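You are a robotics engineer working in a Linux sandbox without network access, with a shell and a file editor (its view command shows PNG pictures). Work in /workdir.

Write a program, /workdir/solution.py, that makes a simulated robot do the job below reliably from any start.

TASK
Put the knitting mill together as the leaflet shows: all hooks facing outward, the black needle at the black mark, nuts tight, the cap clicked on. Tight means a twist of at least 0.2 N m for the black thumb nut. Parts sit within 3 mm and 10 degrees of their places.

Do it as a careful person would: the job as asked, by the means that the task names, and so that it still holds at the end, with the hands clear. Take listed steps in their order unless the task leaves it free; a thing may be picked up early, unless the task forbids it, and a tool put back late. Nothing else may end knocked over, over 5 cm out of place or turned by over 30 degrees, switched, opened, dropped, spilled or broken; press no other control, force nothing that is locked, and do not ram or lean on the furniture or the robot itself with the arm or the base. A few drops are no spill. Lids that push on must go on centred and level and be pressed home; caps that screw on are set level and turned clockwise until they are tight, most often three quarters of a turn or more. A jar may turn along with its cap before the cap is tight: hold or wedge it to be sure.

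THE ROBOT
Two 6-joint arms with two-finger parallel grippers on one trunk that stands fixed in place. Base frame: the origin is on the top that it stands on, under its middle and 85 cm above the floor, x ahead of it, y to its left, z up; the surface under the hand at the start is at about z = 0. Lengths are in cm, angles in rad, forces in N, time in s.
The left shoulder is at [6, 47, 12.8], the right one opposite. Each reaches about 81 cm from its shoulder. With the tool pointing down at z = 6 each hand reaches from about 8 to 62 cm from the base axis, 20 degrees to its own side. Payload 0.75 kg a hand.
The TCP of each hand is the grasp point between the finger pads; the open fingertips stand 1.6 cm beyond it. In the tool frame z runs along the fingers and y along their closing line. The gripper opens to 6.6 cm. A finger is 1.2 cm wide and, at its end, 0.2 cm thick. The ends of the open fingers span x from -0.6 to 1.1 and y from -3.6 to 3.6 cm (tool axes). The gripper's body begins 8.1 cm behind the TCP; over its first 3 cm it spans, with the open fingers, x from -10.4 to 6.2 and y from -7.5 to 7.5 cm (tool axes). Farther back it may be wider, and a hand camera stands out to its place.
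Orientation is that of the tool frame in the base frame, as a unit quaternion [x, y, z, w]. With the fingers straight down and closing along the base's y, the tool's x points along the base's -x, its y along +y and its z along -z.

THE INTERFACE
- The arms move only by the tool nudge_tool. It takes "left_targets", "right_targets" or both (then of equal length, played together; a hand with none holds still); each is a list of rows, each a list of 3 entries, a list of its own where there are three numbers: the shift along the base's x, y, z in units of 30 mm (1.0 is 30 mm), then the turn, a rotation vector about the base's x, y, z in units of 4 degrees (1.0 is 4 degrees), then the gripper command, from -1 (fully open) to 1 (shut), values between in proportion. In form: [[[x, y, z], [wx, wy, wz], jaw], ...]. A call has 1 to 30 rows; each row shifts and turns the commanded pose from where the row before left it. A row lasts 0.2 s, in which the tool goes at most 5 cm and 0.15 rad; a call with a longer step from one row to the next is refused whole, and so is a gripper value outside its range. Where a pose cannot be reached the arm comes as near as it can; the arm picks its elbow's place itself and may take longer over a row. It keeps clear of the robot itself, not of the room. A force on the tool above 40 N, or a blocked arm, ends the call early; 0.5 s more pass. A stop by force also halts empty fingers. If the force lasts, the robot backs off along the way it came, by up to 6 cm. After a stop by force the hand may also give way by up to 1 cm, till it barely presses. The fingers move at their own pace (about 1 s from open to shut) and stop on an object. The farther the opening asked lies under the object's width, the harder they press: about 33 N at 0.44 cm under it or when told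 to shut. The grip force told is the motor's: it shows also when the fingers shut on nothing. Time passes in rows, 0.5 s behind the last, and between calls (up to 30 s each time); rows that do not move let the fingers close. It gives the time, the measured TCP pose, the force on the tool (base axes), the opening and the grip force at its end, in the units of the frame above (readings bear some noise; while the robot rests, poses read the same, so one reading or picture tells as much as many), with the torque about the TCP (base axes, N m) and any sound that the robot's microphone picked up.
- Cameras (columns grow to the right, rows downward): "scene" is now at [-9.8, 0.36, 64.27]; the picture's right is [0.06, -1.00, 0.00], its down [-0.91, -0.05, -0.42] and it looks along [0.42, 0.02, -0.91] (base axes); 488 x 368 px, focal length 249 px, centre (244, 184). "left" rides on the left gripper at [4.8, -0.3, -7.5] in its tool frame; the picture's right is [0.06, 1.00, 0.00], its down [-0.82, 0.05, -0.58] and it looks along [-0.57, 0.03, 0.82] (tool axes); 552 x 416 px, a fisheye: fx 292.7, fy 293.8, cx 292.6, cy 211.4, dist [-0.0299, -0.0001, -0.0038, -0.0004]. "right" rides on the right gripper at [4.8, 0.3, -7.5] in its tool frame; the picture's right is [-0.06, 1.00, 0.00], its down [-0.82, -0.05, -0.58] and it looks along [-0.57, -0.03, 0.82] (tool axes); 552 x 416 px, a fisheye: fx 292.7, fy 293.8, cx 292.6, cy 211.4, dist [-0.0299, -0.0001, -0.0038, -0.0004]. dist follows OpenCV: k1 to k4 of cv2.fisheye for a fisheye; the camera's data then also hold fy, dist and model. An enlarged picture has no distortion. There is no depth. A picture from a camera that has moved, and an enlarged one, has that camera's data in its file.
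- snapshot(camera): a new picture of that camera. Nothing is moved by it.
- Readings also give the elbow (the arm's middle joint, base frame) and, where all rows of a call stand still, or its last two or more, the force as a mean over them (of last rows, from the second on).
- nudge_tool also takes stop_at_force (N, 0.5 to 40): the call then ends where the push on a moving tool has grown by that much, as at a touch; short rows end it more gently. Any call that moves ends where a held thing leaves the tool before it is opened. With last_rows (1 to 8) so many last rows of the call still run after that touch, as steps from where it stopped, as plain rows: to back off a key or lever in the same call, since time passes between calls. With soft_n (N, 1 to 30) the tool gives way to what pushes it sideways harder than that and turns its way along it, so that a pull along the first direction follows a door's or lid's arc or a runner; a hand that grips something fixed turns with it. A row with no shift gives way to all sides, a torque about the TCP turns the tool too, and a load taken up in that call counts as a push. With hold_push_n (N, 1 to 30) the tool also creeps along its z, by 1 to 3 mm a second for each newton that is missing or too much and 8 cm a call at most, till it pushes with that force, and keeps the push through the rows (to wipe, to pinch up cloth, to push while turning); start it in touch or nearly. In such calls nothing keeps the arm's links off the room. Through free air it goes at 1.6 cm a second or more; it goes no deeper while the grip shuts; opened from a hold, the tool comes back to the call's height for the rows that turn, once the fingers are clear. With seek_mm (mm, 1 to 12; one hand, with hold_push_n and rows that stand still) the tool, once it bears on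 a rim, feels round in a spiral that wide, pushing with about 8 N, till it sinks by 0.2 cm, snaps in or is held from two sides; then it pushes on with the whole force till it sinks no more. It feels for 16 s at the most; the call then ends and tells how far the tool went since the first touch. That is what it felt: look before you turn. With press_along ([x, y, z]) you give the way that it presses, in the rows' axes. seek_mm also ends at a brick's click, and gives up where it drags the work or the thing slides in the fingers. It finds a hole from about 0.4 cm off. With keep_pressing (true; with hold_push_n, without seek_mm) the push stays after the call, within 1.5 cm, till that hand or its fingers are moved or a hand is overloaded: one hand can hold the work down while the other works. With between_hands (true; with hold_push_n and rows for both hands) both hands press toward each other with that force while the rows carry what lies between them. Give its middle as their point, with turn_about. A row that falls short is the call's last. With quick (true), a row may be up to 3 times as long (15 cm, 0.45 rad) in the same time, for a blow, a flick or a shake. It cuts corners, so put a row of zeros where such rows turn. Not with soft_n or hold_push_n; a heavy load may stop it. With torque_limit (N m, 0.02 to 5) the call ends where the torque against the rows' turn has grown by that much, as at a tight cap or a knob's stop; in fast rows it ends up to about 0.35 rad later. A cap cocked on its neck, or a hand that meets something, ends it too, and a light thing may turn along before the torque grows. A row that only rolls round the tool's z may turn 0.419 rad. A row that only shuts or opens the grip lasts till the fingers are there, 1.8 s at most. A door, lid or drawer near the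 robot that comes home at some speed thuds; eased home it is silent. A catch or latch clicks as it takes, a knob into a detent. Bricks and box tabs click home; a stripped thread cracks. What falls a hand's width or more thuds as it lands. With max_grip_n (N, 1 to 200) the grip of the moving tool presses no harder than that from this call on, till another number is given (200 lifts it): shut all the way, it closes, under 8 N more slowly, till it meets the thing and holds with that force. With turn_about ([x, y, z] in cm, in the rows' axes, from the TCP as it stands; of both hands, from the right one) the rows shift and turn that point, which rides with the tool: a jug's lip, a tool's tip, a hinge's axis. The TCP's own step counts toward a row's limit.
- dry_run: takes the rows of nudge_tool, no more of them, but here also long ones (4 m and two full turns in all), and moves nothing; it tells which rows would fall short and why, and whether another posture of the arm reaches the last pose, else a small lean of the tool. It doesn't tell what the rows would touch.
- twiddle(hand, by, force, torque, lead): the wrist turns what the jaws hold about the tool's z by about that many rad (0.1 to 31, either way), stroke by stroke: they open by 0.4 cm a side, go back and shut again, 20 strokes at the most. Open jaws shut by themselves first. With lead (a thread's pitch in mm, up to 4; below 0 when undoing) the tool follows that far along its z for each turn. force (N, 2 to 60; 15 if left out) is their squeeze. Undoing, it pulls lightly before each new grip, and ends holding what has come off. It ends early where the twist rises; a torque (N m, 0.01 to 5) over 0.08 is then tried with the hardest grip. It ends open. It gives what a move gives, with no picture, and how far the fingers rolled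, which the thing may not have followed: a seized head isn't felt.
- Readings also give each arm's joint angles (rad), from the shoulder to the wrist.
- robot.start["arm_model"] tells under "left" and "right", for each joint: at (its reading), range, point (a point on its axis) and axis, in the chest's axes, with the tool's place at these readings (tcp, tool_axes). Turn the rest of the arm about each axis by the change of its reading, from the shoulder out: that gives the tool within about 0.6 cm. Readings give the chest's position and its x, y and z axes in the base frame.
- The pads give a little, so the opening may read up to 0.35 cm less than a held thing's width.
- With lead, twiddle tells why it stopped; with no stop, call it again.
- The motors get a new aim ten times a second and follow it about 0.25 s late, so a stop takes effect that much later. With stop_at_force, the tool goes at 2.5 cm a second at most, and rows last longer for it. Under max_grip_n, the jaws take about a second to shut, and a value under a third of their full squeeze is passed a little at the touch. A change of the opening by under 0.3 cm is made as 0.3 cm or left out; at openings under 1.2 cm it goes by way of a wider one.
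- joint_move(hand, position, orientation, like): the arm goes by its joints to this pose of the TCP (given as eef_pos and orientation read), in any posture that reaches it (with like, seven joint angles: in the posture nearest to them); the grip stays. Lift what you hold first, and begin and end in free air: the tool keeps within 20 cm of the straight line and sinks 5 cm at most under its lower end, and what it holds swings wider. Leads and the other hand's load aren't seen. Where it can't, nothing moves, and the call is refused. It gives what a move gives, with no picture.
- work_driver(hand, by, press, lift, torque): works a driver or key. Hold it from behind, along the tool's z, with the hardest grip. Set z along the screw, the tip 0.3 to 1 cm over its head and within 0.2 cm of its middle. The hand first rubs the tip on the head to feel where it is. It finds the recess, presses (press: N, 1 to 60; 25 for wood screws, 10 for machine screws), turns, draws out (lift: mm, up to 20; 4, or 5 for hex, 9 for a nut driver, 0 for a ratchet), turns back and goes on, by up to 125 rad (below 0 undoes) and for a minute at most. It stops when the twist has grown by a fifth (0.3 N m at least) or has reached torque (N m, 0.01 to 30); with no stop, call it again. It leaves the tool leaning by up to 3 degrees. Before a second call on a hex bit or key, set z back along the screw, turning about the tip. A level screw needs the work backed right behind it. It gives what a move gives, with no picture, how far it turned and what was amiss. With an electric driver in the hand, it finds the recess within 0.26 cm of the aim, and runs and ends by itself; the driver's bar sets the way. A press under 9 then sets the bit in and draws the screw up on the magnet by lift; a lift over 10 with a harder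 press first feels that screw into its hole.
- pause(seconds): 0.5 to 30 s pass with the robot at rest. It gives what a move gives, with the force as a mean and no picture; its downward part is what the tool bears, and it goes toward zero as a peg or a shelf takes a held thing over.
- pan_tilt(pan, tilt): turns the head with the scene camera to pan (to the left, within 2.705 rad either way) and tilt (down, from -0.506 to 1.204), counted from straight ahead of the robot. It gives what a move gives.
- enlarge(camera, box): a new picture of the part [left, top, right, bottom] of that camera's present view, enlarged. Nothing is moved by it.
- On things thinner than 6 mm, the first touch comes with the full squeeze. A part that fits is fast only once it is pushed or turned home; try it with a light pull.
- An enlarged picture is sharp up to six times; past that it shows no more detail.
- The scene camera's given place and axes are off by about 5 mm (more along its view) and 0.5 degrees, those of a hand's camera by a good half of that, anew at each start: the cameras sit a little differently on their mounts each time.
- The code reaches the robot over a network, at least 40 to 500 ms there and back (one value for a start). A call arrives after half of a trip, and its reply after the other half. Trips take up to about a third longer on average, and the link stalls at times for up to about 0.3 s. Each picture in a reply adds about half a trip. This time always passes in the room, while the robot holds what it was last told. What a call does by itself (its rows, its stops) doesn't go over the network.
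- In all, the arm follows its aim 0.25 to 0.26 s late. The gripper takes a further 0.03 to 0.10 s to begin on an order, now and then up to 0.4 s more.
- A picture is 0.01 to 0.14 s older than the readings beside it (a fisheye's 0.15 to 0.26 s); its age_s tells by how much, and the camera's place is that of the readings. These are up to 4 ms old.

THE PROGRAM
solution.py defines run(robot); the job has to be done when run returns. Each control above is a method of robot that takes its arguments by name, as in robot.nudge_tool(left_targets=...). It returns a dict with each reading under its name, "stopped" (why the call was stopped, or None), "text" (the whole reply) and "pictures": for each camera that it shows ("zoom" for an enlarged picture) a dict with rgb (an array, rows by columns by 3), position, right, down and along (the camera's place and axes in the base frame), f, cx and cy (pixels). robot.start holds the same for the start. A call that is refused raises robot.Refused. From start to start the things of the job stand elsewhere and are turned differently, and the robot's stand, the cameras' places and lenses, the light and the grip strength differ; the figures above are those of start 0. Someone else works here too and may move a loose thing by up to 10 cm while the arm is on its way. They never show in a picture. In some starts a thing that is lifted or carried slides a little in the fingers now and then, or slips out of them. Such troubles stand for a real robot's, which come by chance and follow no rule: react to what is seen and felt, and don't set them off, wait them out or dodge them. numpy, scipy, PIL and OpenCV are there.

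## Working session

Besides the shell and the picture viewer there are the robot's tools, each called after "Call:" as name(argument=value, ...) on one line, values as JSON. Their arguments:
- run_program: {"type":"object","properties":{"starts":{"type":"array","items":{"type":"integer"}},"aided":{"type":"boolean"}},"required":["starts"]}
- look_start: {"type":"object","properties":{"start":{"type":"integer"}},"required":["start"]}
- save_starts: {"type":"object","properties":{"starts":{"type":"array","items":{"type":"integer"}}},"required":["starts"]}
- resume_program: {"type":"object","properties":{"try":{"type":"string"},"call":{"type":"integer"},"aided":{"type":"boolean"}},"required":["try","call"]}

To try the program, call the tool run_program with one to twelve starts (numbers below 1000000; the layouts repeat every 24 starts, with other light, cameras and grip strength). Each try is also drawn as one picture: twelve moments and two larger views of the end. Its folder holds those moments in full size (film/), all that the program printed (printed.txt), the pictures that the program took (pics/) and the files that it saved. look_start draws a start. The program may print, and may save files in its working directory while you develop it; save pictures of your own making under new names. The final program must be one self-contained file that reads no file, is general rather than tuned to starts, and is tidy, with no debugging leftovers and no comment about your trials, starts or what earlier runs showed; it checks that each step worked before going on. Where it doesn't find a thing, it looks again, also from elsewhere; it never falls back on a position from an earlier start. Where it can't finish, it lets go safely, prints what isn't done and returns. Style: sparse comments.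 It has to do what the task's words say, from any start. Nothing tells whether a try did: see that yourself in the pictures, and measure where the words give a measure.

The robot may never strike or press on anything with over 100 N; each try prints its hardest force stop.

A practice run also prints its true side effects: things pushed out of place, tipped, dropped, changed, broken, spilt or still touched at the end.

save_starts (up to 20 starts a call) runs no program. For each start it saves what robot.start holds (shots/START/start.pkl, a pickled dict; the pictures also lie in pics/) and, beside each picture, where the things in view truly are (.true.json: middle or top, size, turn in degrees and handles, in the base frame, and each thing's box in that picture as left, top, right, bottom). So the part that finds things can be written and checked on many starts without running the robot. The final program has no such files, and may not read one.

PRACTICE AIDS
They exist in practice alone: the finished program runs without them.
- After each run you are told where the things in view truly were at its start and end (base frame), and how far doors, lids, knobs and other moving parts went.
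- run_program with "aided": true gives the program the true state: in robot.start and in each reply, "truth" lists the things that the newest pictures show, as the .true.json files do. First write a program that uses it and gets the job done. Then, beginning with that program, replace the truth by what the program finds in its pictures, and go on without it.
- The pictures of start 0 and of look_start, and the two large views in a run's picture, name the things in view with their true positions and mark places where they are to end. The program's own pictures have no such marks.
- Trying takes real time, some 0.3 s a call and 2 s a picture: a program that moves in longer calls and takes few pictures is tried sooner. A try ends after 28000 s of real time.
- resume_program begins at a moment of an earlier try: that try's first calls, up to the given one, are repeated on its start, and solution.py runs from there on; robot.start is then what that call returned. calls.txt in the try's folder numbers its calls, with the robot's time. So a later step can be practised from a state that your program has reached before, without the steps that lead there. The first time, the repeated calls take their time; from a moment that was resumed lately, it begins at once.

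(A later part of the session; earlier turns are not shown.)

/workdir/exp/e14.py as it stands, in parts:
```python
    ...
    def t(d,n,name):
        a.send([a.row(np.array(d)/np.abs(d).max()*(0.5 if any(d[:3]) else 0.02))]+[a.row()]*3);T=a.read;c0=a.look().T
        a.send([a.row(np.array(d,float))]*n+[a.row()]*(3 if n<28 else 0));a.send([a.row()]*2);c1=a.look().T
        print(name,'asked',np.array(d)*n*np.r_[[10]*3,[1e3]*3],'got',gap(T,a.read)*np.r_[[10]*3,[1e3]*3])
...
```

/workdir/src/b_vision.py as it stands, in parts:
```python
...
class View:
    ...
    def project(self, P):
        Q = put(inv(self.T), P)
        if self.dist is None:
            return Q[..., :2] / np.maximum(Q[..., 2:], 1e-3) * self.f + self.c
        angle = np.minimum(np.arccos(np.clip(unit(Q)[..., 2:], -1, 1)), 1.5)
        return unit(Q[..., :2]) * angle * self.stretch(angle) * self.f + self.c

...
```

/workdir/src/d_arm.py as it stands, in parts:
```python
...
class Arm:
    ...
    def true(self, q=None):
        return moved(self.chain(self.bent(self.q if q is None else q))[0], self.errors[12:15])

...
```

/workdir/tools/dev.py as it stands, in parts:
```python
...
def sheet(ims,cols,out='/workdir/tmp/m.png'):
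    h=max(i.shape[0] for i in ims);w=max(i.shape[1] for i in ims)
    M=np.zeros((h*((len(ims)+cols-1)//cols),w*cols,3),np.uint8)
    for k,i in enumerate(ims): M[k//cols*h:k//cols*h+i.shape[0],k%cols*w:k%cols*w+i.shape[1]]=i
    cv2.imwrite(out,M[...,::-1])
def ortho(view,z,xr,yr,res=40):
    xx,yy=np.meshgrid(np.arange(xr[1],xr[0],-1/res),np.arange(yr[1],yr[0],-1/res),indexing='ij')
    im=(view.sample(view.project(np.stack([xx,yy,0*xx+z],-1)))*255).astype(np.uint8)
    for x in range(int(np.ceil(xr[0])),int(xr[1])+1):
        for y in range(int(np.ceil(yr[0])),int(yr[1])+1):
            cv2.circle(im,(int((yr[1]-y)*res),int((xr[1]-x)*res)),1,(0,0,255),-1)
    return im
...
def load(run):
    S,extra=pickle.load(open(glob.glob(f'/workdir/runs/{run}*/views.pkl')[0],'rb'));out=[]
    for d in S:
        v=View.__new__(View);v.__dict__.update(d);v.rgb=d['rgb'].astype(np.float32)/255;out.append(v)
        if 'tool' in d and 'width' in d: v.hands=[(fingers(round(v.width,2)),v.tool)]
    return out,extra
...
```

```bash
cd /workdir && cat src/e_find.py src/f_bench.py exp/log.py exp/e11.py tools/dev.py mk.sh
```

```text
# ---------------------------------------------------------------- finding things

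def blobs(mask, least):
    labels, count = ndimage.label(mask)
    found = [np.argwhere(labels[s] == i + 1)[:, ::-1] + (s[1].start, s[0].start)
             for i, s in enumerate(ndimage.find_objects(labels))]
    return sorted((b for b in found if len(b) >= least), key=len, reverse=True)


def circle(P):
    fit = np.linalg.lstsq(np.c_[2 * P[:, :2], np.ones(len(P))], (P[:, :2] ** 2).sum(1), rcond=None)[0]
    return fit[:2], float(np.sqrt(abs(fit[2] + fit[:2] @ fit[:2])))


def spot_drum(view, yaw):
    """The mill's pose from the slots in a view, turned by less than 15 degrees from yaw."""
    light = cv2.GaussianBlur(view.rgb.min(2), (0, 0), 0.7)
    top = SLOTS[0][2, 3]
    best = []
    for level in np.percentile(light, 98.5) * np.array([0.85, 0.75, 0.65]):
        white = (light > level) & (likeness("white", view.rgb) > 0.2)
        for ring in blobs(white, 400)[:5]:
            mask = np.zeros_like(white)
            mask[ring[:, 1], ring[:, 0]] = True
            spots = []
            for b in blobs(ndimage.binary_fill_holes(mask) & ~mask, 6):
                size = np.ptp(view.on_plane(b, top), axis=0).max()
                if 0.3 < size < 1.4 and light[b[:, 1], b[:, 0]].mean() < 0.8 * level:
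                    spots.append(b.mean(0))
            while len(spots) > max(5, len(best)):
                P = view.on_plane(np.array(spots), top)
                middle, radius = circle(P)
                off = abs(np.linalg.norm(P[:, :2] - middle, axis=1) - radius)
                if off.max() < 0.25 and 4 < radius < 5.7:
                    best = spots
                    break
                spots.pop(off.argmax())
    if not best:
        return None
    P = view.on_plane(np.array(best), top)
    middle = circle(P)[0]
    angles = np.arctan2(*(P[:, :2] - middle).T[::-1]) - yaw
    twist = np.angle(np.exp(12j * angles).sum()) / 12
    slots = np.array([SLOTS[k % 12][:3, 3] for k in np.round((angles - twist) / (30 * DEG)).astype(int)])
    guess = pose([*middle, 0], rot(Z * (yaw + twist)))
    prior = np.linalg.cholesky(spread(2, 5)).T * 0.3
    d = least_squares(lambda d: np.r_[(view.project(put(moved(guess, d), slots)) - best).ravel(), prior @ d],
                      np.zeros(6), loss="soft_l1", f_scale=0.3).x
    return moved(guess, d)


# ---------------------------------------------------------------- the bench

class Bench:
    """The robot with what it knows of the mill."""

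    def __init__(self, robot):
        self.robot = robot
        self.left, self.right = self.arms = Arm(robot, "left"), Arm(robot, "right")
        self.mill, self.head_error = None, np.eye(4)
        self.fitted = []

    def scene(self, around=None, zoom=3.0):
        if around is None:
            view = self.wide = View(self.robot.snapshot(camera="scene")["pictures"]["scene"])
        else:
            view = View(self.robot.enlarge(camera="scene", box=self.wide.box(around, zoom))["pictures"]["zoom"])
        view.T = self.head_error @ view.T
        return view

    def park(self, arm):
        T = hand_pose([26, 32 * arm.sign, 26])
        arm.go(at_height(arm.true(), max(arm.true()[2, 3], 20)), T)

    def find_mill(self):
        for arm in self.arms:
            T = raised(arm.true(), 5 if arm.true()[2, 3] < 33 else 0)
            arm.go(T, hand_pose([28, 32 * arm.sign, min(T[2, 3], 34)]))
            self.park(arm)
        for pan, down in ((0, 1.15), (0, 0.95), (0.6, 1.1), (-0.6, 1.1)):
            self.robot.pan_tilt(pan=pan, tilt=down)
            wide = self.scene()
            for blob in blobs(ndimage.binary_closing(likeness("pink", wide.rgb) > 0.5, iterations=2), 300)[:3]:
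                (x, y), sides, angle = cv2.minAreaRect(wide.on_plane(blob, DECK)[:, :2].astype(np.float32))
                if not (14 < min(sides) < 22 and 20 < max(sides) < 30):
                    continue
                view = self.scene([x, y, 4], 3.2)
                guess = spot_drum(view, wrap(angle * DEG + (np.pi / 2 if sides[0] > sides[1] else 0), np.pi))
                if guess is None:
                    continue
                fit = Fit([view], MILL, guess, spread(1.5, 0.7), reaches=(6, 4, 2.5, 2))
                if fit.share > 0.3:
                    self.mill = pose([*fit.T[:2, 3], 0], rot(Z * heading(fit.T[:3, 0])))
                    self.head_error = self.mill @ inv(fit.T)
                    wide.T = self.head_error @ wide.T
                    return fit
        raise Trouble("the mill's base is not to be seen")

    def things(self):
        return [(part, self.mill @ T) for part, T in self.fitted]

    def see_mill(self, arm, *views, rough=False):
        """Sharpens the arm's calibration on the mill in its views."""
        guess = spot_drum(views[0], heading(self.mill[:3, 0])) if rough else self.mill
        if guess is None:
            return None
        fit = Fit(views, MILL, guess, spread(1, 3), self.things(), reaches=(4, 2.5, 2) if rough else (7, 4, 2.5, 2))
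        if fit.count > 80 and fit.share > 0.25:
            arm.calibrate(views[0], fit, self.mill)
            for view in views:
                arm.place(view)
            return fit

    def calibrate(self, arm):
        s, good = arm.sign, 0
        stands = [((0, 7, 21), -90, 0), ((-2, 4, 18), 0, 0), ((3, 4, 17), -160, 0), ((0, 6, 15), -90, -10),
                  ((-4, 2, 14), 40, 10), ((-10, 22, 16), -60, 20), ((-12, 12, 16), -40, 15)]
        for (x, y, z), yaw, lean in stands:
            arm.go(self.mill @ hand_pose([x, s * y, z], s * yaw, lean), still=2)
            view = arm.look()
            if good < 2:
                arm.see_fingers(view)
            fit = self.see_mill(arm, view, rough=good < 3)
            good += fit is not None
        if good < 4:
            raise Trouble(f"the {arm.side} camera does not show the mill well enough")


import pickle, time
np.set_printoptions(precision=2, suppress=True, linewidth=200)
def hand(p,yaw=0,lean=0,side=0): return pose(p,rot(Z*yaw*DEG)@rot(X*side*DEG)@rot(-Y*lean*DEG)@DOWN)
SAVED=[]
def keep(v,tag,a=None,**k):
    if a is not None: k.update(side=a.side,width=a.width)
    d=dict(v.__dict__);d['rgb']=(v.rgb*255).round().astype(np.uint8);d['hands']=[];d.pop('fingers',0);d['tag']=tag;d.update(k);SAVED.append(d);return v
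def dump(extra=None): pickle.dump((SAVED,extra),open('views.pkl','wb'))
MM=np.r_[[10]*3,[57.3]*3]
def rel(A,Bt):
    D=inv(A)@Bt;return np.r_[D[:3,3],rotvec(D[:3,:3])]*MM
def run(robot):
    B=Bench(robot);L,R=B.arms
    try:
      B.find_mill();off=B.mill@pose([-24,0,0])
      B.calibrate(L);a=L
      G=spin(np.pi)@hand_pose([-0.15,0,6.8])@pose([-0.38,0,0])
      G=pose([-0.3,0,6.8],rot(Z*np.pi)@DOWN)
      for y,k,shape in ((21.4,6,BLACK_NEEDLE),(14.2,5,BLUE_NEEDLE),(17.8,4,BLUE_NEEDLE),(25,3,BLUE_NEEDLE),(28.6,2,BLUE_NEEDLE),(32.2,1,BLUE_NEEDLE)):
        print('needle',y,k,a.reply['t'])
        N=off@pose([11.3,y,.9],rot(Z*np.pi));rack=(RACK,off@pose([11.3,23.2,.9]))
        a.jaw=2.0
        a.go(at_height(a.true(),17),at_height(N@G,17),raised(N@G,3.5),still=2)
        v=keep(a.look(put(N,[0,0,5]),3),'rack',a)
        f=Fit([v],shape+[Solid(put(inv(N)@rack[1],RACK[0].corners),'wood')],N,spread(.3,.7),reaches=(16,9,5,3));print(' rack fit %.2f'%f.share,rel(N,f.T));N=f.T
        m=a.settle(N@G,.08,3);print(' grasp miss',m*10,rel(N@G,a.true()))
        a.grip(0,30);a.grip(0);print(' width',a.width,a.reply['left_grasp_force'],rel(N@G,a.true()))
        held=inv(a.true())@N;T=a.true()
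        a.go(raised(T,3),speed=.6,free=False);print(' lifted',rel(raised(T,3),a.true()))
        S=B.mill@SLOTS[k]
        a.go(raised(T,10),raised(S,4)@inv(held))
        a.go(raised(S,.8)@inv(held),speed=1,still=2)
        for it in range(2):
          v=keep(a.look(put(S,[0,0,0]),2),'hover',a);w=keep(a.look(put(S,[0,0,1.5]),4),'hoverzoom',a)
          B.fitted.append((shape,inv(B.mill)@a.true()@held))
          fm=B.see_mill(a,v,w);B.fitted.pop()
          if fm is None: print(' no mill');continue
          print(' mill %.2f n %d'%(fm.share,fm.count),rel(S,fm.T@SLOTS[k]))
          fm=Fit([v,w],MILL,B.mill,spread(.1,.2),B.things()+[(shape,a.true()@held)],reaches=(3,2));print(' mill again',rel(S,fm.T@SLOTS[k]))
          S2=fm.T@SLOTS[k]
          g=a.true()@held@pose([0,0,5.3]);sh=[Solid(s.corners-[0,0,5.3],s.colour,step=.06) for s in shape]
          f=Fit([v,w],sh,g,spread([.1,.08,.1],[1,3,1.5],g),reaches=(12,7,4,2.5));h2=inv(a.true())@f.T@pose([0,0,-5.3])
          print(' hand %.2f n %d'%(f.share,f.count),rel(held,h2),'in tool',rel(inv(G),h2),'foot',rel(S2,a.true()@h2));held=h2
          for z in ((.5,.4,.3) if it==0 else (.2,)):
            a.go(raised(S2,z)@inv(held));print('  at',z,rel(S2,a.true()@held))
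        for z in (-.3,-.8,-1.5,-2.5,-3.5,-4.0,-4.5,-5):
            a.go(raised(S2,z)@inv(held),speed=.4,free=False);e=rel(S2,a.true()@held);print('  down',z,e,a.reply['left_wrist_force'])
            if e[2]>z*10+4: break
        keep(a.look(put(S,[0,0,0]),3),'in',a)
        T=a.true();a.grip(1.3);a.go(raised(T,3.5),speed=1,free=False)
        keep(a.look(put(S,[0,0,0]),2.5),'after',a)
        B.fitted.append((shape,raised(SLOTS[k],e[2]/10)))
    finally:
      dump(dict(mill=B.mill))
import pickle,sys,glob,json
from scipy.optimize import least_squares
for f in sorted(glob.glob('/workdir/src/*.py')): exec(open(f).read())
np.set_printoptions(precision=3, suppress=True, linewidth=200)
def oldviews(path):
    L=pickle.load(open(path,'rb'));out=[];last=None
    for n,k,r in L:
        if 'left_eef_pos' in r: last=r
        if n in('snapshot','enlarge'):
            c=View(list(r['pictures'].values())[0]);c.name=k['camera'];c.r=last;c.zoom=n=='enlarge';c.hands=[];out.append(c)
    return L,out
def overlay(view,things,scale=3,box=None,fit=None):
    im=cv2.resize((view.rgb*255).clip(0,255).astype(np.uint8),None,fx=scale,fy=scale,interpolation=cv2.INTER_CUBIC)
    for i,(s,T) in enumerate(things):
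        _,uv,*_=contour(view,s,T,view.hands+things[:i]+things[i+1:])
        for u in (uv+.5)*scale-.5: cv2.circle(im,tuple(np.round(u*16).astype(int)),10,(0,0,255),-1,cv2.LINE_AA,4)
    if box is not None: im=im[int(box[1]*scale):int(box[3]*scale),int(box[0]*scale):int(box[2]*scale)]
    return im
def sheet(ims,cols,out='/workdir/tmp/m.png'):
    h=max(i.shape[0] for i in ims);w=max(i.shape[1] for i in ims)
    M=np.zeros((h*((len(ims)+cols-1)//cols),w*cols,3),np.uint8)
    for k,i in enumerate(ims): M[k//cols*h:k//cols*h+i.shape[0],k%cols*w:k%cols*w+i.shape[1]]=i
    cv2.imwrite(out,M[...,::-1])
def ortho(view,z,xr,yr,res=40):
    xx,yy=np.meshgrid(np.arange(xr[1],xr[0],-1/res),np.arange(yr[1],yr[0],-1/res),indexing='ij')
    im=(view.sample(view.project(np.stack([xx,yy,0*xx+z],-1)))*255).astype(np.uint8)
    for x in range(int(np.ceil(xr[0])),int(xr[1])+1):
        for y in range(int(np.ceil(yr[0])),int(yr[1])+1):
            cv2.circle(im,(int((yr[1]-y)*res),int((xr[1]-x)*res)),1,(0,0,255),-1)
    return im
def allsolids(shape): return [x for s in shape for x in [s]+list(s.holes)]
def refine(build,par,obs,fixed=(),rounds=3,reach=3,sig=0.3,quiet=False):
    """obs: list of dict(views,T,prior,others); build(par)->shape"""
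    names=[k for k in par if k not in fixed];par=dict(par);par0=dict(par)
    for it in range(rounds):
        shape=build(par);S=allsolids(shape);C=np.concatenate([s.corners for s in S])
        dC=np.array([(np.concatenate([s.corners for s in allsolids(build({**par,k:par[k]+1e-3}))])-C)/1e-3 for k in names])
        PP=[];DD=[];o0=0
        for s in S:
            n=len(s.corners)
            for P,run in s.edges[:,:2]:
                v=s.corners-P;t=v@unit(run);on=np.linalg.norm(v-t[:,None]*unit(run),axis=1)<1e-4
                i=np.where(on&(t<0),t,-1e9).argmax();j=np.where(on&(t>0),t,1e9).argmin();w=-t[i]/(t[j]-t[i])
                PP.append(P);DD.append((1-w)*dC[:,o0+i]+w*dC[:,o0+j])
            o0+=n
        from scipy.spatial import cKDTree
        tree=cKDTree(PP);DD=np.array(DD);n=len(names)+1
        H=np.diag([sig**-2]*(n-1)+[1.]);g=np.r_[[(par0[k]-par[k])/sig**2 for k in names],0];e2=0;ws=0
        for o in obs:
            o.setdefault('T0',o['T'])
            f=Fit(o['views'],shape,o['T0'],o['prior'],o.get('others',()),reaches=(reach+2,reach,reach),start=o['T']);o['T']=f.T;o['fit']=f
            if not hasattr(f,'found'): continue
            J=[];M=[];W=[]
            for view,local,target,normal,w,con in f.found:
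                P=put(f.T,local);uv=view.project(P)
                G=1e3*np.stack([((view.project(P+1e-3*e)-uv)*normal).sum(1) for e in np.eye(3)],1)
                D=DD[tree.query(local)[1]]@f.T[:3,:3].T
                J.append(np.c_[np.einsum('nkj,nj->nk',D,G),con,G,np.cross(P-f.T[:3,3],G)]);m=((target-uv)*normal).sum(1)
                M.append(m);W.append(w/(1+(m/(reach/2.5))**2)**2)
            J=np.concatenate(J);M=np.concatenate(M);W=np.concatenate(W)
            A=J.T@(J*W[:,None]);b=J.T@(M*W);A[n:,n:]+=o['prior'];b[n:]+=o['prior']@gap(f.T,o['T0'])
            K=A[:n,n:]@np.linalg.inv(A[n:,n:]);H+=A[:n,:n]-K@A[n:,:n];g+=b[:n]-K@b[n:];e2+=W@M**2;ws+=W.sum()
        d=np.linalg.solve(H,g)
        for k,x in zip(names,d): par[k]+=x
        if not quiet: print('round',it,'rms %.3f'%np.sqrt(e2/ws),'bias px %.2f'%d[-1],'step %.3f'%abs(d[:-1]).max())
    sd=np.sqrt(np.diag(np.linalg.inv(H)))
    print(', '.join('%s=%.3f(%.0f)'%(k,par[k],1000*s) for k,s in zip(names,sd)))
    return par
def load(run):
    S,extra=pickle.load(open(glob.glob(f'/workdir/runs/{run}*/views.pkl')[0],'rb'));out=[]
    for d in S:
        v=View.__new__(View);v.__dict__.update(d);v.rgb=d['rgb'].astype(np.float32)/255;out.append(v)
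        if 'tool' in d and 'width' in d: v.hands=[(fingers(round(v.width,2)),v.tool)]
    return out,extra
def raw(v,scale=1,text=None):
    im=cv2.resize((v.rgb*255).astype(np.uint8),None,fx=scale,fy=scale,interpolation=cv2.INTER_CUBIC)
    if text is not None: cv2.putText(im,str(text),(4,16),0,.55,(255,0,0),2)
    return im
class Par(dict): __getattr__=dict.__getitem__
def wire(view,things,scale=1,box=None,hidden=False,col=(0,0,255)):
    im=cv2.resize((view.rgb*255).clip(0,255).astype(np.uint8),None,fx=scale,fy=scale,interpolation=cv2.INTER_CUBIC)
    eye=view.T[:3,3]
    for shape,T in things:
        for s in shape:
            e=put(inv(T),eye);fr=(s.edges[:,2:]*(e-s.edges[:,0])[:,None]).sum(-1)>0
            sharp=(s.edges[:,2]*s.edges[:,3]).sum(1)<.8
            P=put(T,np.concatenate([s.edges[(fr[:,0]!=fr[:,1])|(sharp&fr.any(1))][:,0],s.rims[:,0]]))
            d,_=cast(things,eye,unit(P-eye));ok=(d>np.linalg.norm(P-eye,axis=1)-.1)|hidden
            uv=view.project(P[ok]);uv=uv[view.shows(uv,0)]
            for u in (uv+.5)*scale-.5: cv2.circle(im,tuple(np.round(u*16).astype(int)),12,col,-1,cv2.LINE_AA,4)
    if box is not None: im=im[int(box[1]*scale):int(box[3]*scale),int(box[0]*scale):int(box[2]*scale)]
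    return im
def triang(pairs):
    A=np.zeros((3,3));b=np.zeros(3)
    for v,uv in pairs:
        d=v.rays(np.array(uv,float));M=np.eye(3)-np.outer(d,d);A+=M;b+=M@v.T[:3,3]
    P=np.linalg.solve(A,b)
    return P,[round(norm(v.project(P)-uv),1) for v,uv in pairs]
def crop(v,P,half,size=360,text=None,things=None):
    u=v.project(np.array(P,float));r=half*v.f[0]/norm(v.T[:3,3]-P);s=size/(2*r)
    im=wire(v,things or [],s)
    M=np.array([[1,0,-(u[0]+.5-r)*s],[0,1,-(u[1]+.5-r)*s]]);im=cv2.warpAffine(im,M.round(),(size,size))
    if text is not None: cv2.putText(im,str(text),(4,16),0,.55,(255,0,0),2)
    return im
def uncrop(v,P,half,size,xy):
    u=v.project(np.array(P,float));r=half*v.f[0]/norm(v.T[:3,3]-P);s=size/(2*r)
    o=np.round(-(u+.5-r)*s);return (np.array(xy)-o+.5)/s-.5
def sens(build,par,names):
    from scipy.spatial import cKDTree
    shape=build(par);S=allsolids(shape);C=np.concatenate([s.corners for s in S])
    dC=np.array([(np.concatenate([s.corners for s in allsolids(build({**par,k:par[k]+1e-3}))])-C)/1e-3 for k in names])
    PP=[];DD=[];o0=0
    for s in S:
        for P,run in s.edges[:,:2]:
            v=s.corners-P;t=v@unit(run);on=np.linalg.norm(v-t[:,None]*unit(run),axis=1)<1e-4
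            i=np.where(on&(t<0),t,-1e9).argmax();j=np.where(on&(t>0),t,1e9).argmin();w=-t[i]/(t[j]-t[i])
            PP.append(P);DD.append((1-w)*dC[:,o0+i]+w*dC[:,o0+j])
        o0+=len(s.corners)
    return shape,cKDTree(PP),np.array(DD)
def refine_fixed(build,par,views,sig={},rounds=(12,8,5,3,2),others=lambda v:[]):
    """build(par,view)->shape in the views' frame"""
    names=[k for k in par if sig.get(k,.3)>0];par=dict(par);par0=dict(par);sg=np.array([sig.get(k,.3) for k in names])
    for reach in rounds:
        J=[];M=[];W=[]
        for v in views:
            shape,tree,DD=sens(lambda p:build(Par(p),v),par,names)
            P,uv,normal,own,beyond=contour(v,shape,np.eye(4),others(v))
            if not len(uv): continue
            m,w,con=find_edges(v,uv,normal,own,beyond,reach)
            G=1e3*np.stack([((v.project(P+1e-3*e)-uv)*normal).sum(1) for e in np.eye(3)],1)
            J.append(np.c_[np.einsum('nkj,nj->nk',DD[tree.query(P)[1]],G),con*(v.dist is None),con*(v.dist is not None)]);M.append(m);W.append(w)
        J,M,W=map(np.concatenate,(J,M,W));d=np.zeros(J.shape[1])
        for sc in (reach,reach/2,reach/3):
            w=W/(1+((M-J@d)/sc)**2)**2
            H=J.T@(J*w[:,None])+np.diag(np.r_[sg**-2,4,4]);d=np.linalg.solve(H,J.T@(M*w)+np.r_[[par0[k]-par[k] for k in names]/sg**2,0,0])
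        for k,x in zip(names,d): par[k]+=x
        print('reach',reach,'share %.2f'%(w.sum()/len(w)),'rms %.2f'%np.sqrt(w@(M-J@d)**2/w.sum()),'bloom',d[-2:])
    print(', '.join('%s=%.3f(%.0f)'%(k,par[k],1000*s) for k,s in zip(names,np.sqrt(np.diag(np.linalg.inv(H))))))
    return par
#!/bin/bash
cd /workdir; cat src/*.py exp/log.py "$1" > solution.py; python3 -c "import ast;ast.parse(open('solution.py').read())"
```

```bash
cd /workdir && cat exp/e14.py && cat runs/014_start0/printed.txt | head -120; cat exp/e10.py
```

```text
def run(robot):
    B=Bench(robot);a=B.left
    a.go(hand([34,47,18]))
    def t(d,n,name):
        a.send([a.row(np.array(d)/np.abs(d).max()*(0.5 if any(d[:3]) else 0.02))]+[a.row()]*3);T=a.read;c0=a.look().T
        a.send([a.row(np.array(d,float))]*n+[a.row()]*(3 if n<28 else 0));a.send([a.row()]*2);c1=a.look().T
        print(name,'asked',np.array(d)*n*np.r_[[10]*3,[1e3]*3],'got',gap(T,a.read)*np.r_[[10]*3,[1e3]*3])
    for s in (.004,.008,.012,.016,.022,.033,.04,.06,.07): t([0,-s,0,0,0,0],27,'y %.3f'%s)
    for s in (.1,.2,.3,.4,.6,.9,1.3,1.8,2.5): t([0,0,0,0,0,s*1e-3],27,'rz %.1f'%s)
    for s in (.2,.4,.6,.9,1.3): t([0,0,0,s*1e-3,0,0],27,'rx %.1f'%s)
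    print(a.reply['text'])
    print(robot.dry_run(left_targets=[[[.0123,.0234,.0345],[.0123,.0234,.0345],-1]]*3)['text'])
y 0.004 asked [ 0.   -1.08  0.    0.    0.    0.  ] got [-0.27 -0.04 -1.24  0.84  3.67 -0.39]
y 0.008 asked [ 0.   -2.16  0.    0.    0.    0.  ] got [ 0.09 -2.45 -0.05  0.64  1.7  -0.86]
y 0.012 asked [ 0.   -3.24  0.    0.    0.    0.  ] got [ 0.44 -2.39  0.06  0.21  0.27 -0.68]
y 0.016 asked [ 0.   -4.32  0.    0.    0.    0.  ] got [ 0.11 -5.56  0.18 -0.3  -0.36 -0.54]
y 0.022 asked [ 0.   -5.94  0.    0.    0.    0.  ] got [ 0.05 -5.45  0.36  0.03  0.26 -1.04]
y 0.033 asked [ 0.   -8.91  0.    0.    0.    0.  ] got [ 0.25 -7.92  0.48 -4.56  1.25 -1.56]
y 0.040 asked [  0.  -10.8   0.    0.    0.    0. ] got [ -0.2  -10.66  -0.46   0.56   2.68  -0.14]
y 0.060 asked [  0.  -16.2   0.    0.    0.    0. ] got [  0.35 -15.6    1.07  -0.24  -2.24  -0.65]
y 0.070 asked [  0.  -18.9   0.    0.    0.    0. ] got [  0.91 -19.25   0.66  -0.26  -1.04  -0.13]
rz 0.1 asked [0.  0.  0.  0.  0.  2.7] got [ 1.19 -1.42  0.58  1.09 -0.78  7.12]
rz 0.2 asked [0.  0.  0.  0.  0.  5.4] got [0.56 0.05 0.14 1.8  0.58 9.88]
rz 0.3 asked [0.  0.  0.  0.  0.  8.1] got [ 0.85  0.03  0.24 -0.3   1.32 12.5 ]
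rz 0.4 asked [ 0.   0.   0.   0.   0.  10.8] got [ 0.16  0.02 -0.18 -2.35  1.67  3.67]
rz 0.6 asked [ 0.   0.   0.   0.   0.  16.2] got [ 0.67  0.23  0.03 -3.44  0.08 12.28]
rz 0.9 asked [ 0.   0.   0.   0.   0.  24.3] got [ 0.17 -0.81  0.11 -0.45 -0.11 20.75]
rz 1.3 asked [ 0.   0.   0.   0.   0.  35.1] got [ 0.91  0.52  0.03  0.38 -0.15 29.75]
rz 1.8 asked [ 0.   0.   0.   0.   0.  48.6] got [ 0.46 -0.31 -0.1  -1.03 -1.22 44.55]
rz 2.5 asked [ 0.   0.   0.   0.   0.  67.5] got [-0.04 -0.16 -0.21  1.23  0.68 64.28]
rx 0.2 asked [0.  0.  0.  5.4 0.  0. ] got [ 1.21 -0.7   1.02 -0.77 -1.45 -0.52]
rx 0.4 asked [ 0.   0.   0.  10.8  0.   0. ] got [ 0.9  -0.54  0.87  9.97 -0.19 -1.07]
rx 0.6 asked [ 0.   0.   0.  16.2  0.   0. ] got [ 0.41  0.01 -0.38 10.19  8.52 -0.68]
rx 0.9 asked [ 0.   0.   0.  24.3  0.   0. ] got [ 0.65 -0.65  1.03 20.63 -5.85 -1.37]
rx 1.3 asked [ 0.   0.   0.  35.1  0.   0. ] got [ 0.55 -0.97  0.19 29.93  5.17 -5.03]
t: 233.1
left_eef_pos: [33.62, 35.77, 17.28]
left_orientation: [-0.191, 0.978, 0.088, 0.008]
left_wrist_force: [-7.7, 5.0, -4.4]
left_mean force: [-7.5, 4.97, -3.54]
left_torque: [-0.22, -0.26, -0.07]
left_grip_width: 6.6
left_grasp_force: 0.0
left_joint angles: [0.483, -0.12, 0.0, 1.904, -0.147, 1.459, 0.894]
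left_elbow: [8.13, 45.9, 43.3]
right_eef_pos: [39.79, -46.95, 32.52]
right_orientation: [0.0, 1.0, 0.0, -0.004]
right_wrist_force: [0.1, -0.1, -0.5]
right_mean force: [0.26, 0.14, 0.07]
right_torque: [0.04, -0.04, -0.01]
right_grip_width: 6.6
right_grasp_force: 0.1
right_joint angles: [0.002, -0.012, 0.0, 1.257, 0.0, 1.908, 0.002]
right_elbow: [11.6, -46.98, 42.9]
left joints allow a turn about the tool's z of: [3.84, -2.094]
chest position: [-0.01, -0.0, 12.82]
chest axes: [[1.0, 0.0, 0.0], [0.0, 1.0, 0.0], [0.0, 0.0, 1.0]]
head pan, tilt: [0.058, 1.136]
every row is in reach
def run(robot):
    B=Bench(robot);L,R=B.arms
    try:
      f=B.find_mill();print('mill',B.mill[:3,3],heading(B.mill[:3,0])/DEG,f.share,f.count,gap(B.mill,f.T)*np.r_[[10]*3,[57.3]*3])
      off=B.mill@pose([-24,0,0])
      def shot(a,p,yaw,lean,targets,via=None):
          T=off@hand_pose(p,yaw,lean)
          try:
            a.go(at_height(a.true(),max(a.true()[2,3],15)),at_height(T,max(T[2,3],15)),T,still=2)
          except Trouble as e: print(e);return
          v=a.look();f=B.see_mill(a,v);keep(v,'wide',a,ok=f is not None)
          if f is not None: print(" cal %.2f n %d" % (f.share, f.count), gap(B.mill, f.T) * np.r_[[10] * 3, [57.3] * 3])
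          for tag,P,z in targets: keep(a.look(put(off,P),z),tag,a)
      B.calibrate(L)
      Yl=(32.4,31.1,1.4);G=(19.4,24,1.5);N=(11.1,4,1.6);K=(11,21.4,5);Bl=(11,17.8,5);Wb=(31.5,15.8,2)
      shot(L,(34,29,11),0,0,[('yellow',Yl,1.6),('yellow',(39,31,1),4)])
      shot(L,(32,31,12),-90,0,[('yellow',Yl,1.6),('yellow',(32,24.5,2),4),('block',Wb,4)])
      shot(L,(21,22,8),0,0,[('guide',G,2.5),('block',Wb,4)])
      shot(L,(20,24,7),-100,0,[('guide',G,2.5)])
      shot(L,(21,24,7),-170,10,[('guide',G,2.5),('needle',Bl,2.5),('needle',K,4)])
      shot(L,(11,19,12),-90,0,[('needle',Bl,3),('needle',(11,14.2,6),4)])
      shot(L,(10,18,11.5),0,0,[('needle',Bl,3),('needle',K,4)])
      shot(L,(11,7,8),-90,0,[('nut',N,4),('wheel',(10.9,-2.8,4),2.5)])
      shot(L,(11,6,7),-20,0,[('nut',N,4)])
      cnt=[t for t in robot.start.get('truth',[]) if 'counter' in t['name']];print(cnt)
      B.park(L)
      B.calibrate(R)
      Tl=(24.8,-24,1.4);W=(10.9,-2.8,4.2);C=(11.1,-9.4,1.7)
      shot(R,(26,-24,13),0,0,[('teal',Tl,1.4)])
      shot(R,(25,-23,14),90,0,[('teal',Tl,1.4),('teal',(18.5,-16.5,1.5),4)])
      shot(R,(31,-30,7),130,0,[('teal',(31,-31.5,1.5),3),('teal',Tl,1.4)])
      shot(R,(11,-4,13),90,0,[('wheel',W,2.5),('cap',C,5)])
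      shot(R,(9,-6,12),30,10,[('wheel',W,2.5),('cap',C,5)])
      shot(R,(14,-10,11),130,20,[('wheel',W,2.5),('cap',C,5)])
      shot(R,(19,-20,6),170,25,[('needle',(11,-17.8,5),2.5),('needle',(11,-17.8,6.5),5)])
      shot(R,(11,-36,11),90,25,[('needle',(11,-32.2,5.5),3)])
      B.park(R)
      for tag,P in (('yellow',Yl),('guide',G),('teal',Tl),('wheel',W),('rack',(11,23,3)),('rack',(11,-23,3))): keep(B.scene(put(off,P),4),'scene '+tag)
      keep(B.scene(),'scene')
    finally:
      dump(dict(mill=B.mill))
```

View /workdir/start0/pics/000_scene.png

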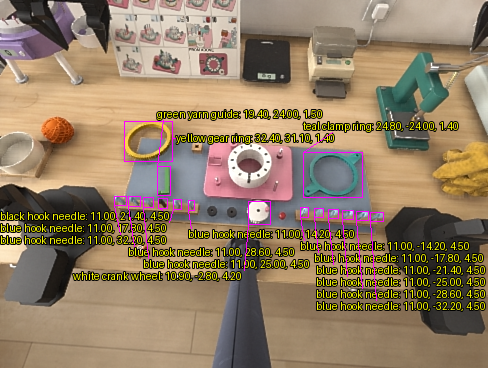

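```bash
cd /workdir && cat > tmp/v.py <<'E'
exec(open('tools/dev.py').read())
ims=[]
for s in range(20):
    st=pickle.load(open(f'shots/{s}/start.pkl','rb'));v=View(st['pictures']['scene'])
    im=ortho(v,1.5,(-6,46),(-46,48),4.2);cv2.putText(im,str(s),(4,16),0,.55,(255,0,0),2);ims.append(im)
    tr=json.load(open(glob.glob(f'shots/{s}/pics/*scene*.true.json')[0]))
    if s==0: print(type(tr), tr[0] if isinstance(tr,list) else list(tr.items())[:2])
    L=tr if isinstance(tr,list) else tr['things']
    print(s,[(t['name'].split()[-1],t.get('middle'),t.get('size'),t.get('turn')) for t in L if any(k in t['name'] for k in('counter','cap','guide'))])
sheet(ims,4)
E
python3 tmp/v.py
```

```text
<class 'dict'> [('time_s', 0.0), ('things', [{'name': 'yellow gear ring', 'centre': [32.4, 31.1, 1.4], 'size': [14.0, 14.0, 1.4], 'yaw': -71.0, 'tilt': 6, 'foot_top_z': [-0.2, 2.9], 'box': [124, 121, 172, 161]}, {'name': 'teal clamp ring', 'centre': [24.8, -24.0, 1.4], 'size': [22.2, 13.8, 1.0], 'yaw': -50.0, 'tilt': 0, 'foot_top_z': [0.9, 1.9], 'box': [303, 152, 362, 197]}, {'name': 'black hook needle', 'centre': [11.0, 21.4, 4.5], 'size': [1.3, 0.6, 7.1], 'yaw': -180.0, 'tilt': 0, 'foot_top_z': [0.9, 8.0], 'box': [158, 198, 167, 208]}, {'name': 'blue hook needle', 'centre': [11.0, 17.8, 4.5], 'size': [1.3, 0.6, 7.1], 'yaw': -180.0, 'tilt': 0, 'foot_top_z': [0.9, 8.0], 'box': [173, 199, 181, 209]}, {'name': 'blue hook needle', 'centre': [11.0, 14.2, 4.5], 'size': [1.3, 0.6, 7.1], 'yaw': -180.0, 'tilt': 0, 'foot_top_z': [0.9, 8.0], 'box': [188, 200, 194, 210]}, {'name': 'blue hook needle', 'centre': [11.0, -14.2, 4.5], 'size': [1.3, 0.6, 7.1], 'yaw': -180.0, 'tilt': 0, 'foot_top_z': [0.9, 8.0], 'box': [300, 207, 308, 217]}, {'name': 'blue hook needle', 'centre': [11.0, -17.8, 4.5], 'size':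 [1.3, 0.6, 7.1], 'yaw': -180.0, 'tilt': 0, 'foot_top_z': [0.9, 8.0], 'box': [314, 208, 323, 217]}, {'name': 'blue hook needle', 'centre': [11.0, -21.4, 4.5], 'size': [1.3, 0.6, 7.1], 'yaw': -180.0, 'tilt': 0, 'foot_top_z': [0.9, 8.0], 'box': [328, 209, 338, 218]}, {'name': 'blue hook needle', 'centre': [11.0, -25.0, 4.5], 'size': [1.3, 0.6, 7.1], 'yaw': -180.0, 'tilt': 0, 'foot_top_z': [0.9, 8.0], 'box': [342, 210, 353, 219]}, {'name': 'blue hook needle', 'centre': [11.0, -28.6, 4.5], 'size': [1.3, 0.6, 7.1], 'yaw': -180.0, 'tilt': 0, 'foot_top_z': [0.9, 8.0], 'box': [356, 211, 368, 220]}, {'name': 'blue hook needle', 'centre': [11.0, -32.2, 4.5], 'size': [1.3, 0.6, 7.1], 'yaw': -180.0, 'tilt': 0, 'foot_top_z': [0.9, 8.0], 'box': [370, 212, 383, 221]}, {'name': 'blue hook needle', 'centre': [11.0, 32.2, 4.5], 'size': [1.3, 0.6, 7.1], 'yaw': -180.0, 'tilt': 0, 'foot_top_z': [0.9, 8.0], 'box': [114, 196, 126, 205]}, {'name': 'blue hook needle', 'centre': [11.0, 28.6, 4.5], 'size': [1.3, 0.6, 7.1], 'yaw': -180.0, 'tilt': 0, 'foot_top_z': [0.9, 8.0], 'box': [128, 196, 140, 206]}, {'name': 'blue hook needle', 'centre': [11.0, 25.0, 4.5], 'size': [1.3, 0.6, 7.1], 'yaw': -180.0, 'tilt': 0, 'foot_top_z': [0.9, 8.0], 'box': [143, 197, 153, 207]}, {'name': 'white crank wheel', 'centre': [10.9, -2.8, 4.2], 'size': [5.4, 5.4, 6.6], 'yaw': -90.0, 'tilt': 0, 'foot_top_z': [0.9, 7.5], 'box': [248, 201, 270, 224]}, {'name': 'green yarn guide', 'centre': [19.4, 24.0, 1.5], 'size': [3.2, 1.3, 8.5], 'yaw': -78.0, 'tilt': 90, 'foot_top_z': [0.8, 2.2], 'box': [157, 166, 170, 195]}])]
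0 [('guide', None, [3.2, 1.3, 8.5], None)]
1 [('guide', None, [3.2, 1.3, 8.5], None)]
2 [('guide', None, [3.2, 1.3, 8.5], None)]
3 [('guide', None, [3.2, 1.3, 8.5], None), ('counter', None, [3.2, 2.0, 2.2], None)]
4 [('guide', None, [3.2, 1.3, 8.5], None)]
5 [('guide', None, [3.2, 1.3, 8.5], None)]
6 [('guide', None, [3.2, 1.3, 8.5], None), ('counter', None, [3.2, 2.0, 2.2], None)]
7 [('guide', None, [3.2, 1.3, 8.5], None)]
8 [('guide', None, [3.2, 1.3, 8.5], None)]
9 [('guide', None, [3.2, 1.3, 8.5], None), ('counter', None, [3.2, 2.0, 2.2], None)]
10 [('guide', None, [3.2, 1.3, 8.5], None), ('counter', None, [3.2, 2.0, 2.2], None)]
11 [('guide', None, [3.2, 1.3, 8.5], None)]
12 [('guide', None, [3.2, 1.3, 8.5], None)]
13 [('guide', None, [3.2, 1.3, 8.5], None), ('counter', None, [3.2, 2.0, 2.2], None)]
14 [('guide', None, [3.2, 1.3, 8.5], None)]
15 [('guide', None, [3.2, 1.3, 8.5], None)]
16 [('guide', None, [3.2, 1.3, 8.5], None)]
17 [('guide', None, [3.2, 1.3, 8.5], None)]
18 [('guide', None, [3.2, 1.3, 8.5], None)]
19 [('guide', None, [3.2, 1.3, 8.5], None)]
```

View /workdir/tmp/m.png

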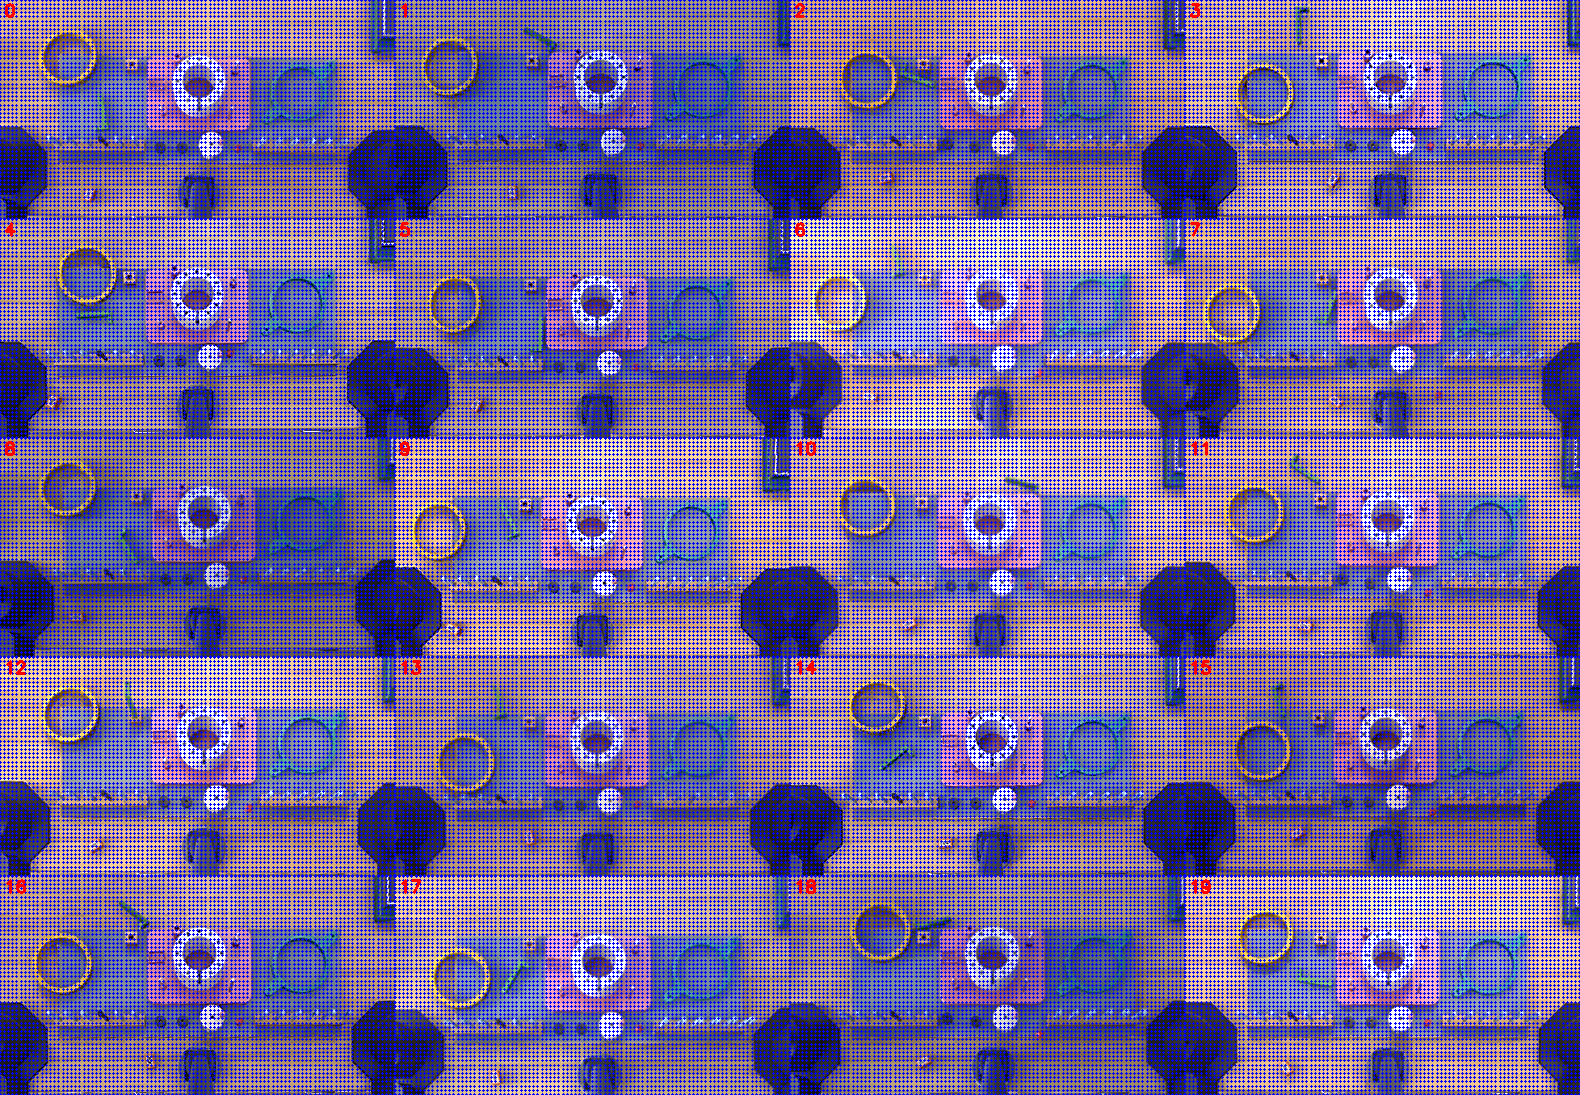

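```bash
cd /workdir && cat > tmp/v.py <<'E'
exec(open('tools/dev.py').read())
ims=[]
for s in range(20):
    st=pickle.load(open(f'shots/{s}/start.pkl','rb'));v=View(st['pictures']['scene'])
    V=cv2.cvtColor(v.rgb,cv2.COLOR_RGB2HSV)
    def at(P):
        u=v.project(np.array(P,float)).round().astype(int);return V[u[1],u[0]]
    print(s,'med %.2f'%np.median(V[...,2]),'mat',at([20,-14,.9]),at([18,30,.9]),'nut',at([11.7,9.2,2.4])[1:],'wheel',at([10,-2,5.2])[1:],'table',at([3,-22,0]),'cams',[round(float(np.median(View(st['pictures'][k]).rgb.max(2))),2) for k in('left','right')])
E
python3 tmp/v.py
```

```text
0 med 0.64 mat [216.923   0.106   0.482] [211.304   0.135   0.667] nut [0.065 0.361] wheel [0.078 0.957] table [31.948  0.456  0.663] cams [0.76, 0.73]
1 med 0.51 mat [216.429   0.25    0.439] [213.      0.267   0.588] nut [0.129 0.243] wheel [0.042 0.843] table [35.51   0.355  0.541] cams [0.61, 0.55]
2 med 0.61 mat [120.      0.017   0.455] [120.      0.008   0.502] nut [0.053 0.294] wheel [0.195 0.984] table [31.25   0.508  0.741] cams [0.63, 0.44]
3 med 0.65 mat [227.143   0.093   0.592] [45.827  0.514  0.969] nut [0.    0.294] wheel [0.012 1.   ] table [33.034  0.42   0.831] cams [0.76, 0.78]
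4 med 0.59 mat [187.826   0.495   0.365] [207.692   0.164   0.624] nut [0.042 0.278] wheel [0.021 0.918] table [33.6    0.399  0.737] cams [0.73, 0.69]
5 med 0.56 mat [210.      0.188   0.502] [208.421   0.157   0.475] nut [0.062 0.255] wheel [0.042 0.925] table [33.913  0.423  0.639] cams [0.71, 0.71]
6 med 0.76 mat [215.      0.087   0.541] [221.538   0.066   0.769] nut [0.085 0.369] wheel [0.004 1.   ] table [31.176  0.477  0.839] cams [0.78, 0.68]
7 med 0.64 mat [213.333   0.076   0.463] [197.143   0.056   0.49 ] nut [0.123 0.286] wheel [0.024 0.996] table [33.103  0.465  0.733] cams [0.56, 0.57]
8 med 0.50 mat [205.263   0.207   0.361] [201.818   0.157   0.549] nut [0.    0.176] wheel [0.062 0.824] table [35.094  0.405  0.514] cams [0.78, 0.57]
9 med 0.69 mat [198.      0.065   0.6  ] [195.      0.054   0.576] nut [0.029 0.545] wheel [0. 1.] table [33.061  0.464  0.827] cams [0.78, 0.69]
10 med 0.65 mat [216.522   0.138   0.655] [213.333   0.119   0.592] nut [0.085 0.416] wheel [0. 1.] table [31.685  0.412  0.847] cams [0.57, 0.65]
11 med 0.66 mat [222.      0.067   0.588] [216.      0.067   0.588] nut [0.056 0.349] wheel [0.051 1.   ] table [31.546  0.462  0.824] cams [0.72, 0.76]
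12 med 0.69 mat [195.      0.061   0.518] [180.      0.037   0.643] nut [0.211 0.149] wheel [0.047 0.996] table [33.548  0.484  0.753] cams [0.9, 0.66]
13 med 0.55 mat [215.294   0.134   0.498] [212.308   0.095   0.537] nut [0.061 0.322] wheel [0.076 0.933] table [32.432  0.446  0.651] cams [0.77, 0.55]
14 med 0.64 mat [211.429   0.152   0.541] [213.333   0.174   0.608] nut [0.038 0.31 ] wheel [0.04  0.992] table [32.727  0.44   0.686] cams [0.85, 0.53]
15 med 0.51 mat [240.      0.027   0.435] [40.73   0.646  0.831] nut [0.217 0.18 ] wheel [0.187 0.878] table [31.463  0.529  0.608] cams [0.73, 0.52]
16 med 0.59 mat [208.421   0.15    0.498] [218.182   0.106   0.408] nut [0.042 0.282] wheel [0.086 0.914] table [30.     0.427  0.698] cams [0.65, 0.6]
17 med 0.65 mat [212.903   0.238   0.51 ] [196.      0.095   0.62 ] nut [0.178 0.529] wheel [0. 1.] table [31.765  0.412  0.647] cams [0.73, 0.67]
18 med 0.55 mat [204.      0.204   0.384] [205.      0.157   0.6  ] nut [0.141 0.388] wheel [0.054 0.878] table [33.559  0.428  0.541] cams [0.65, 0.47]
19 med 0.66 mat [215.      0.075   0.627] [208.      0.086   0.686] nut [0.093 0.38 ] wheel [0. 1.] table [31.837  0.443  0.867] cams [0.79, 0.66]
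```

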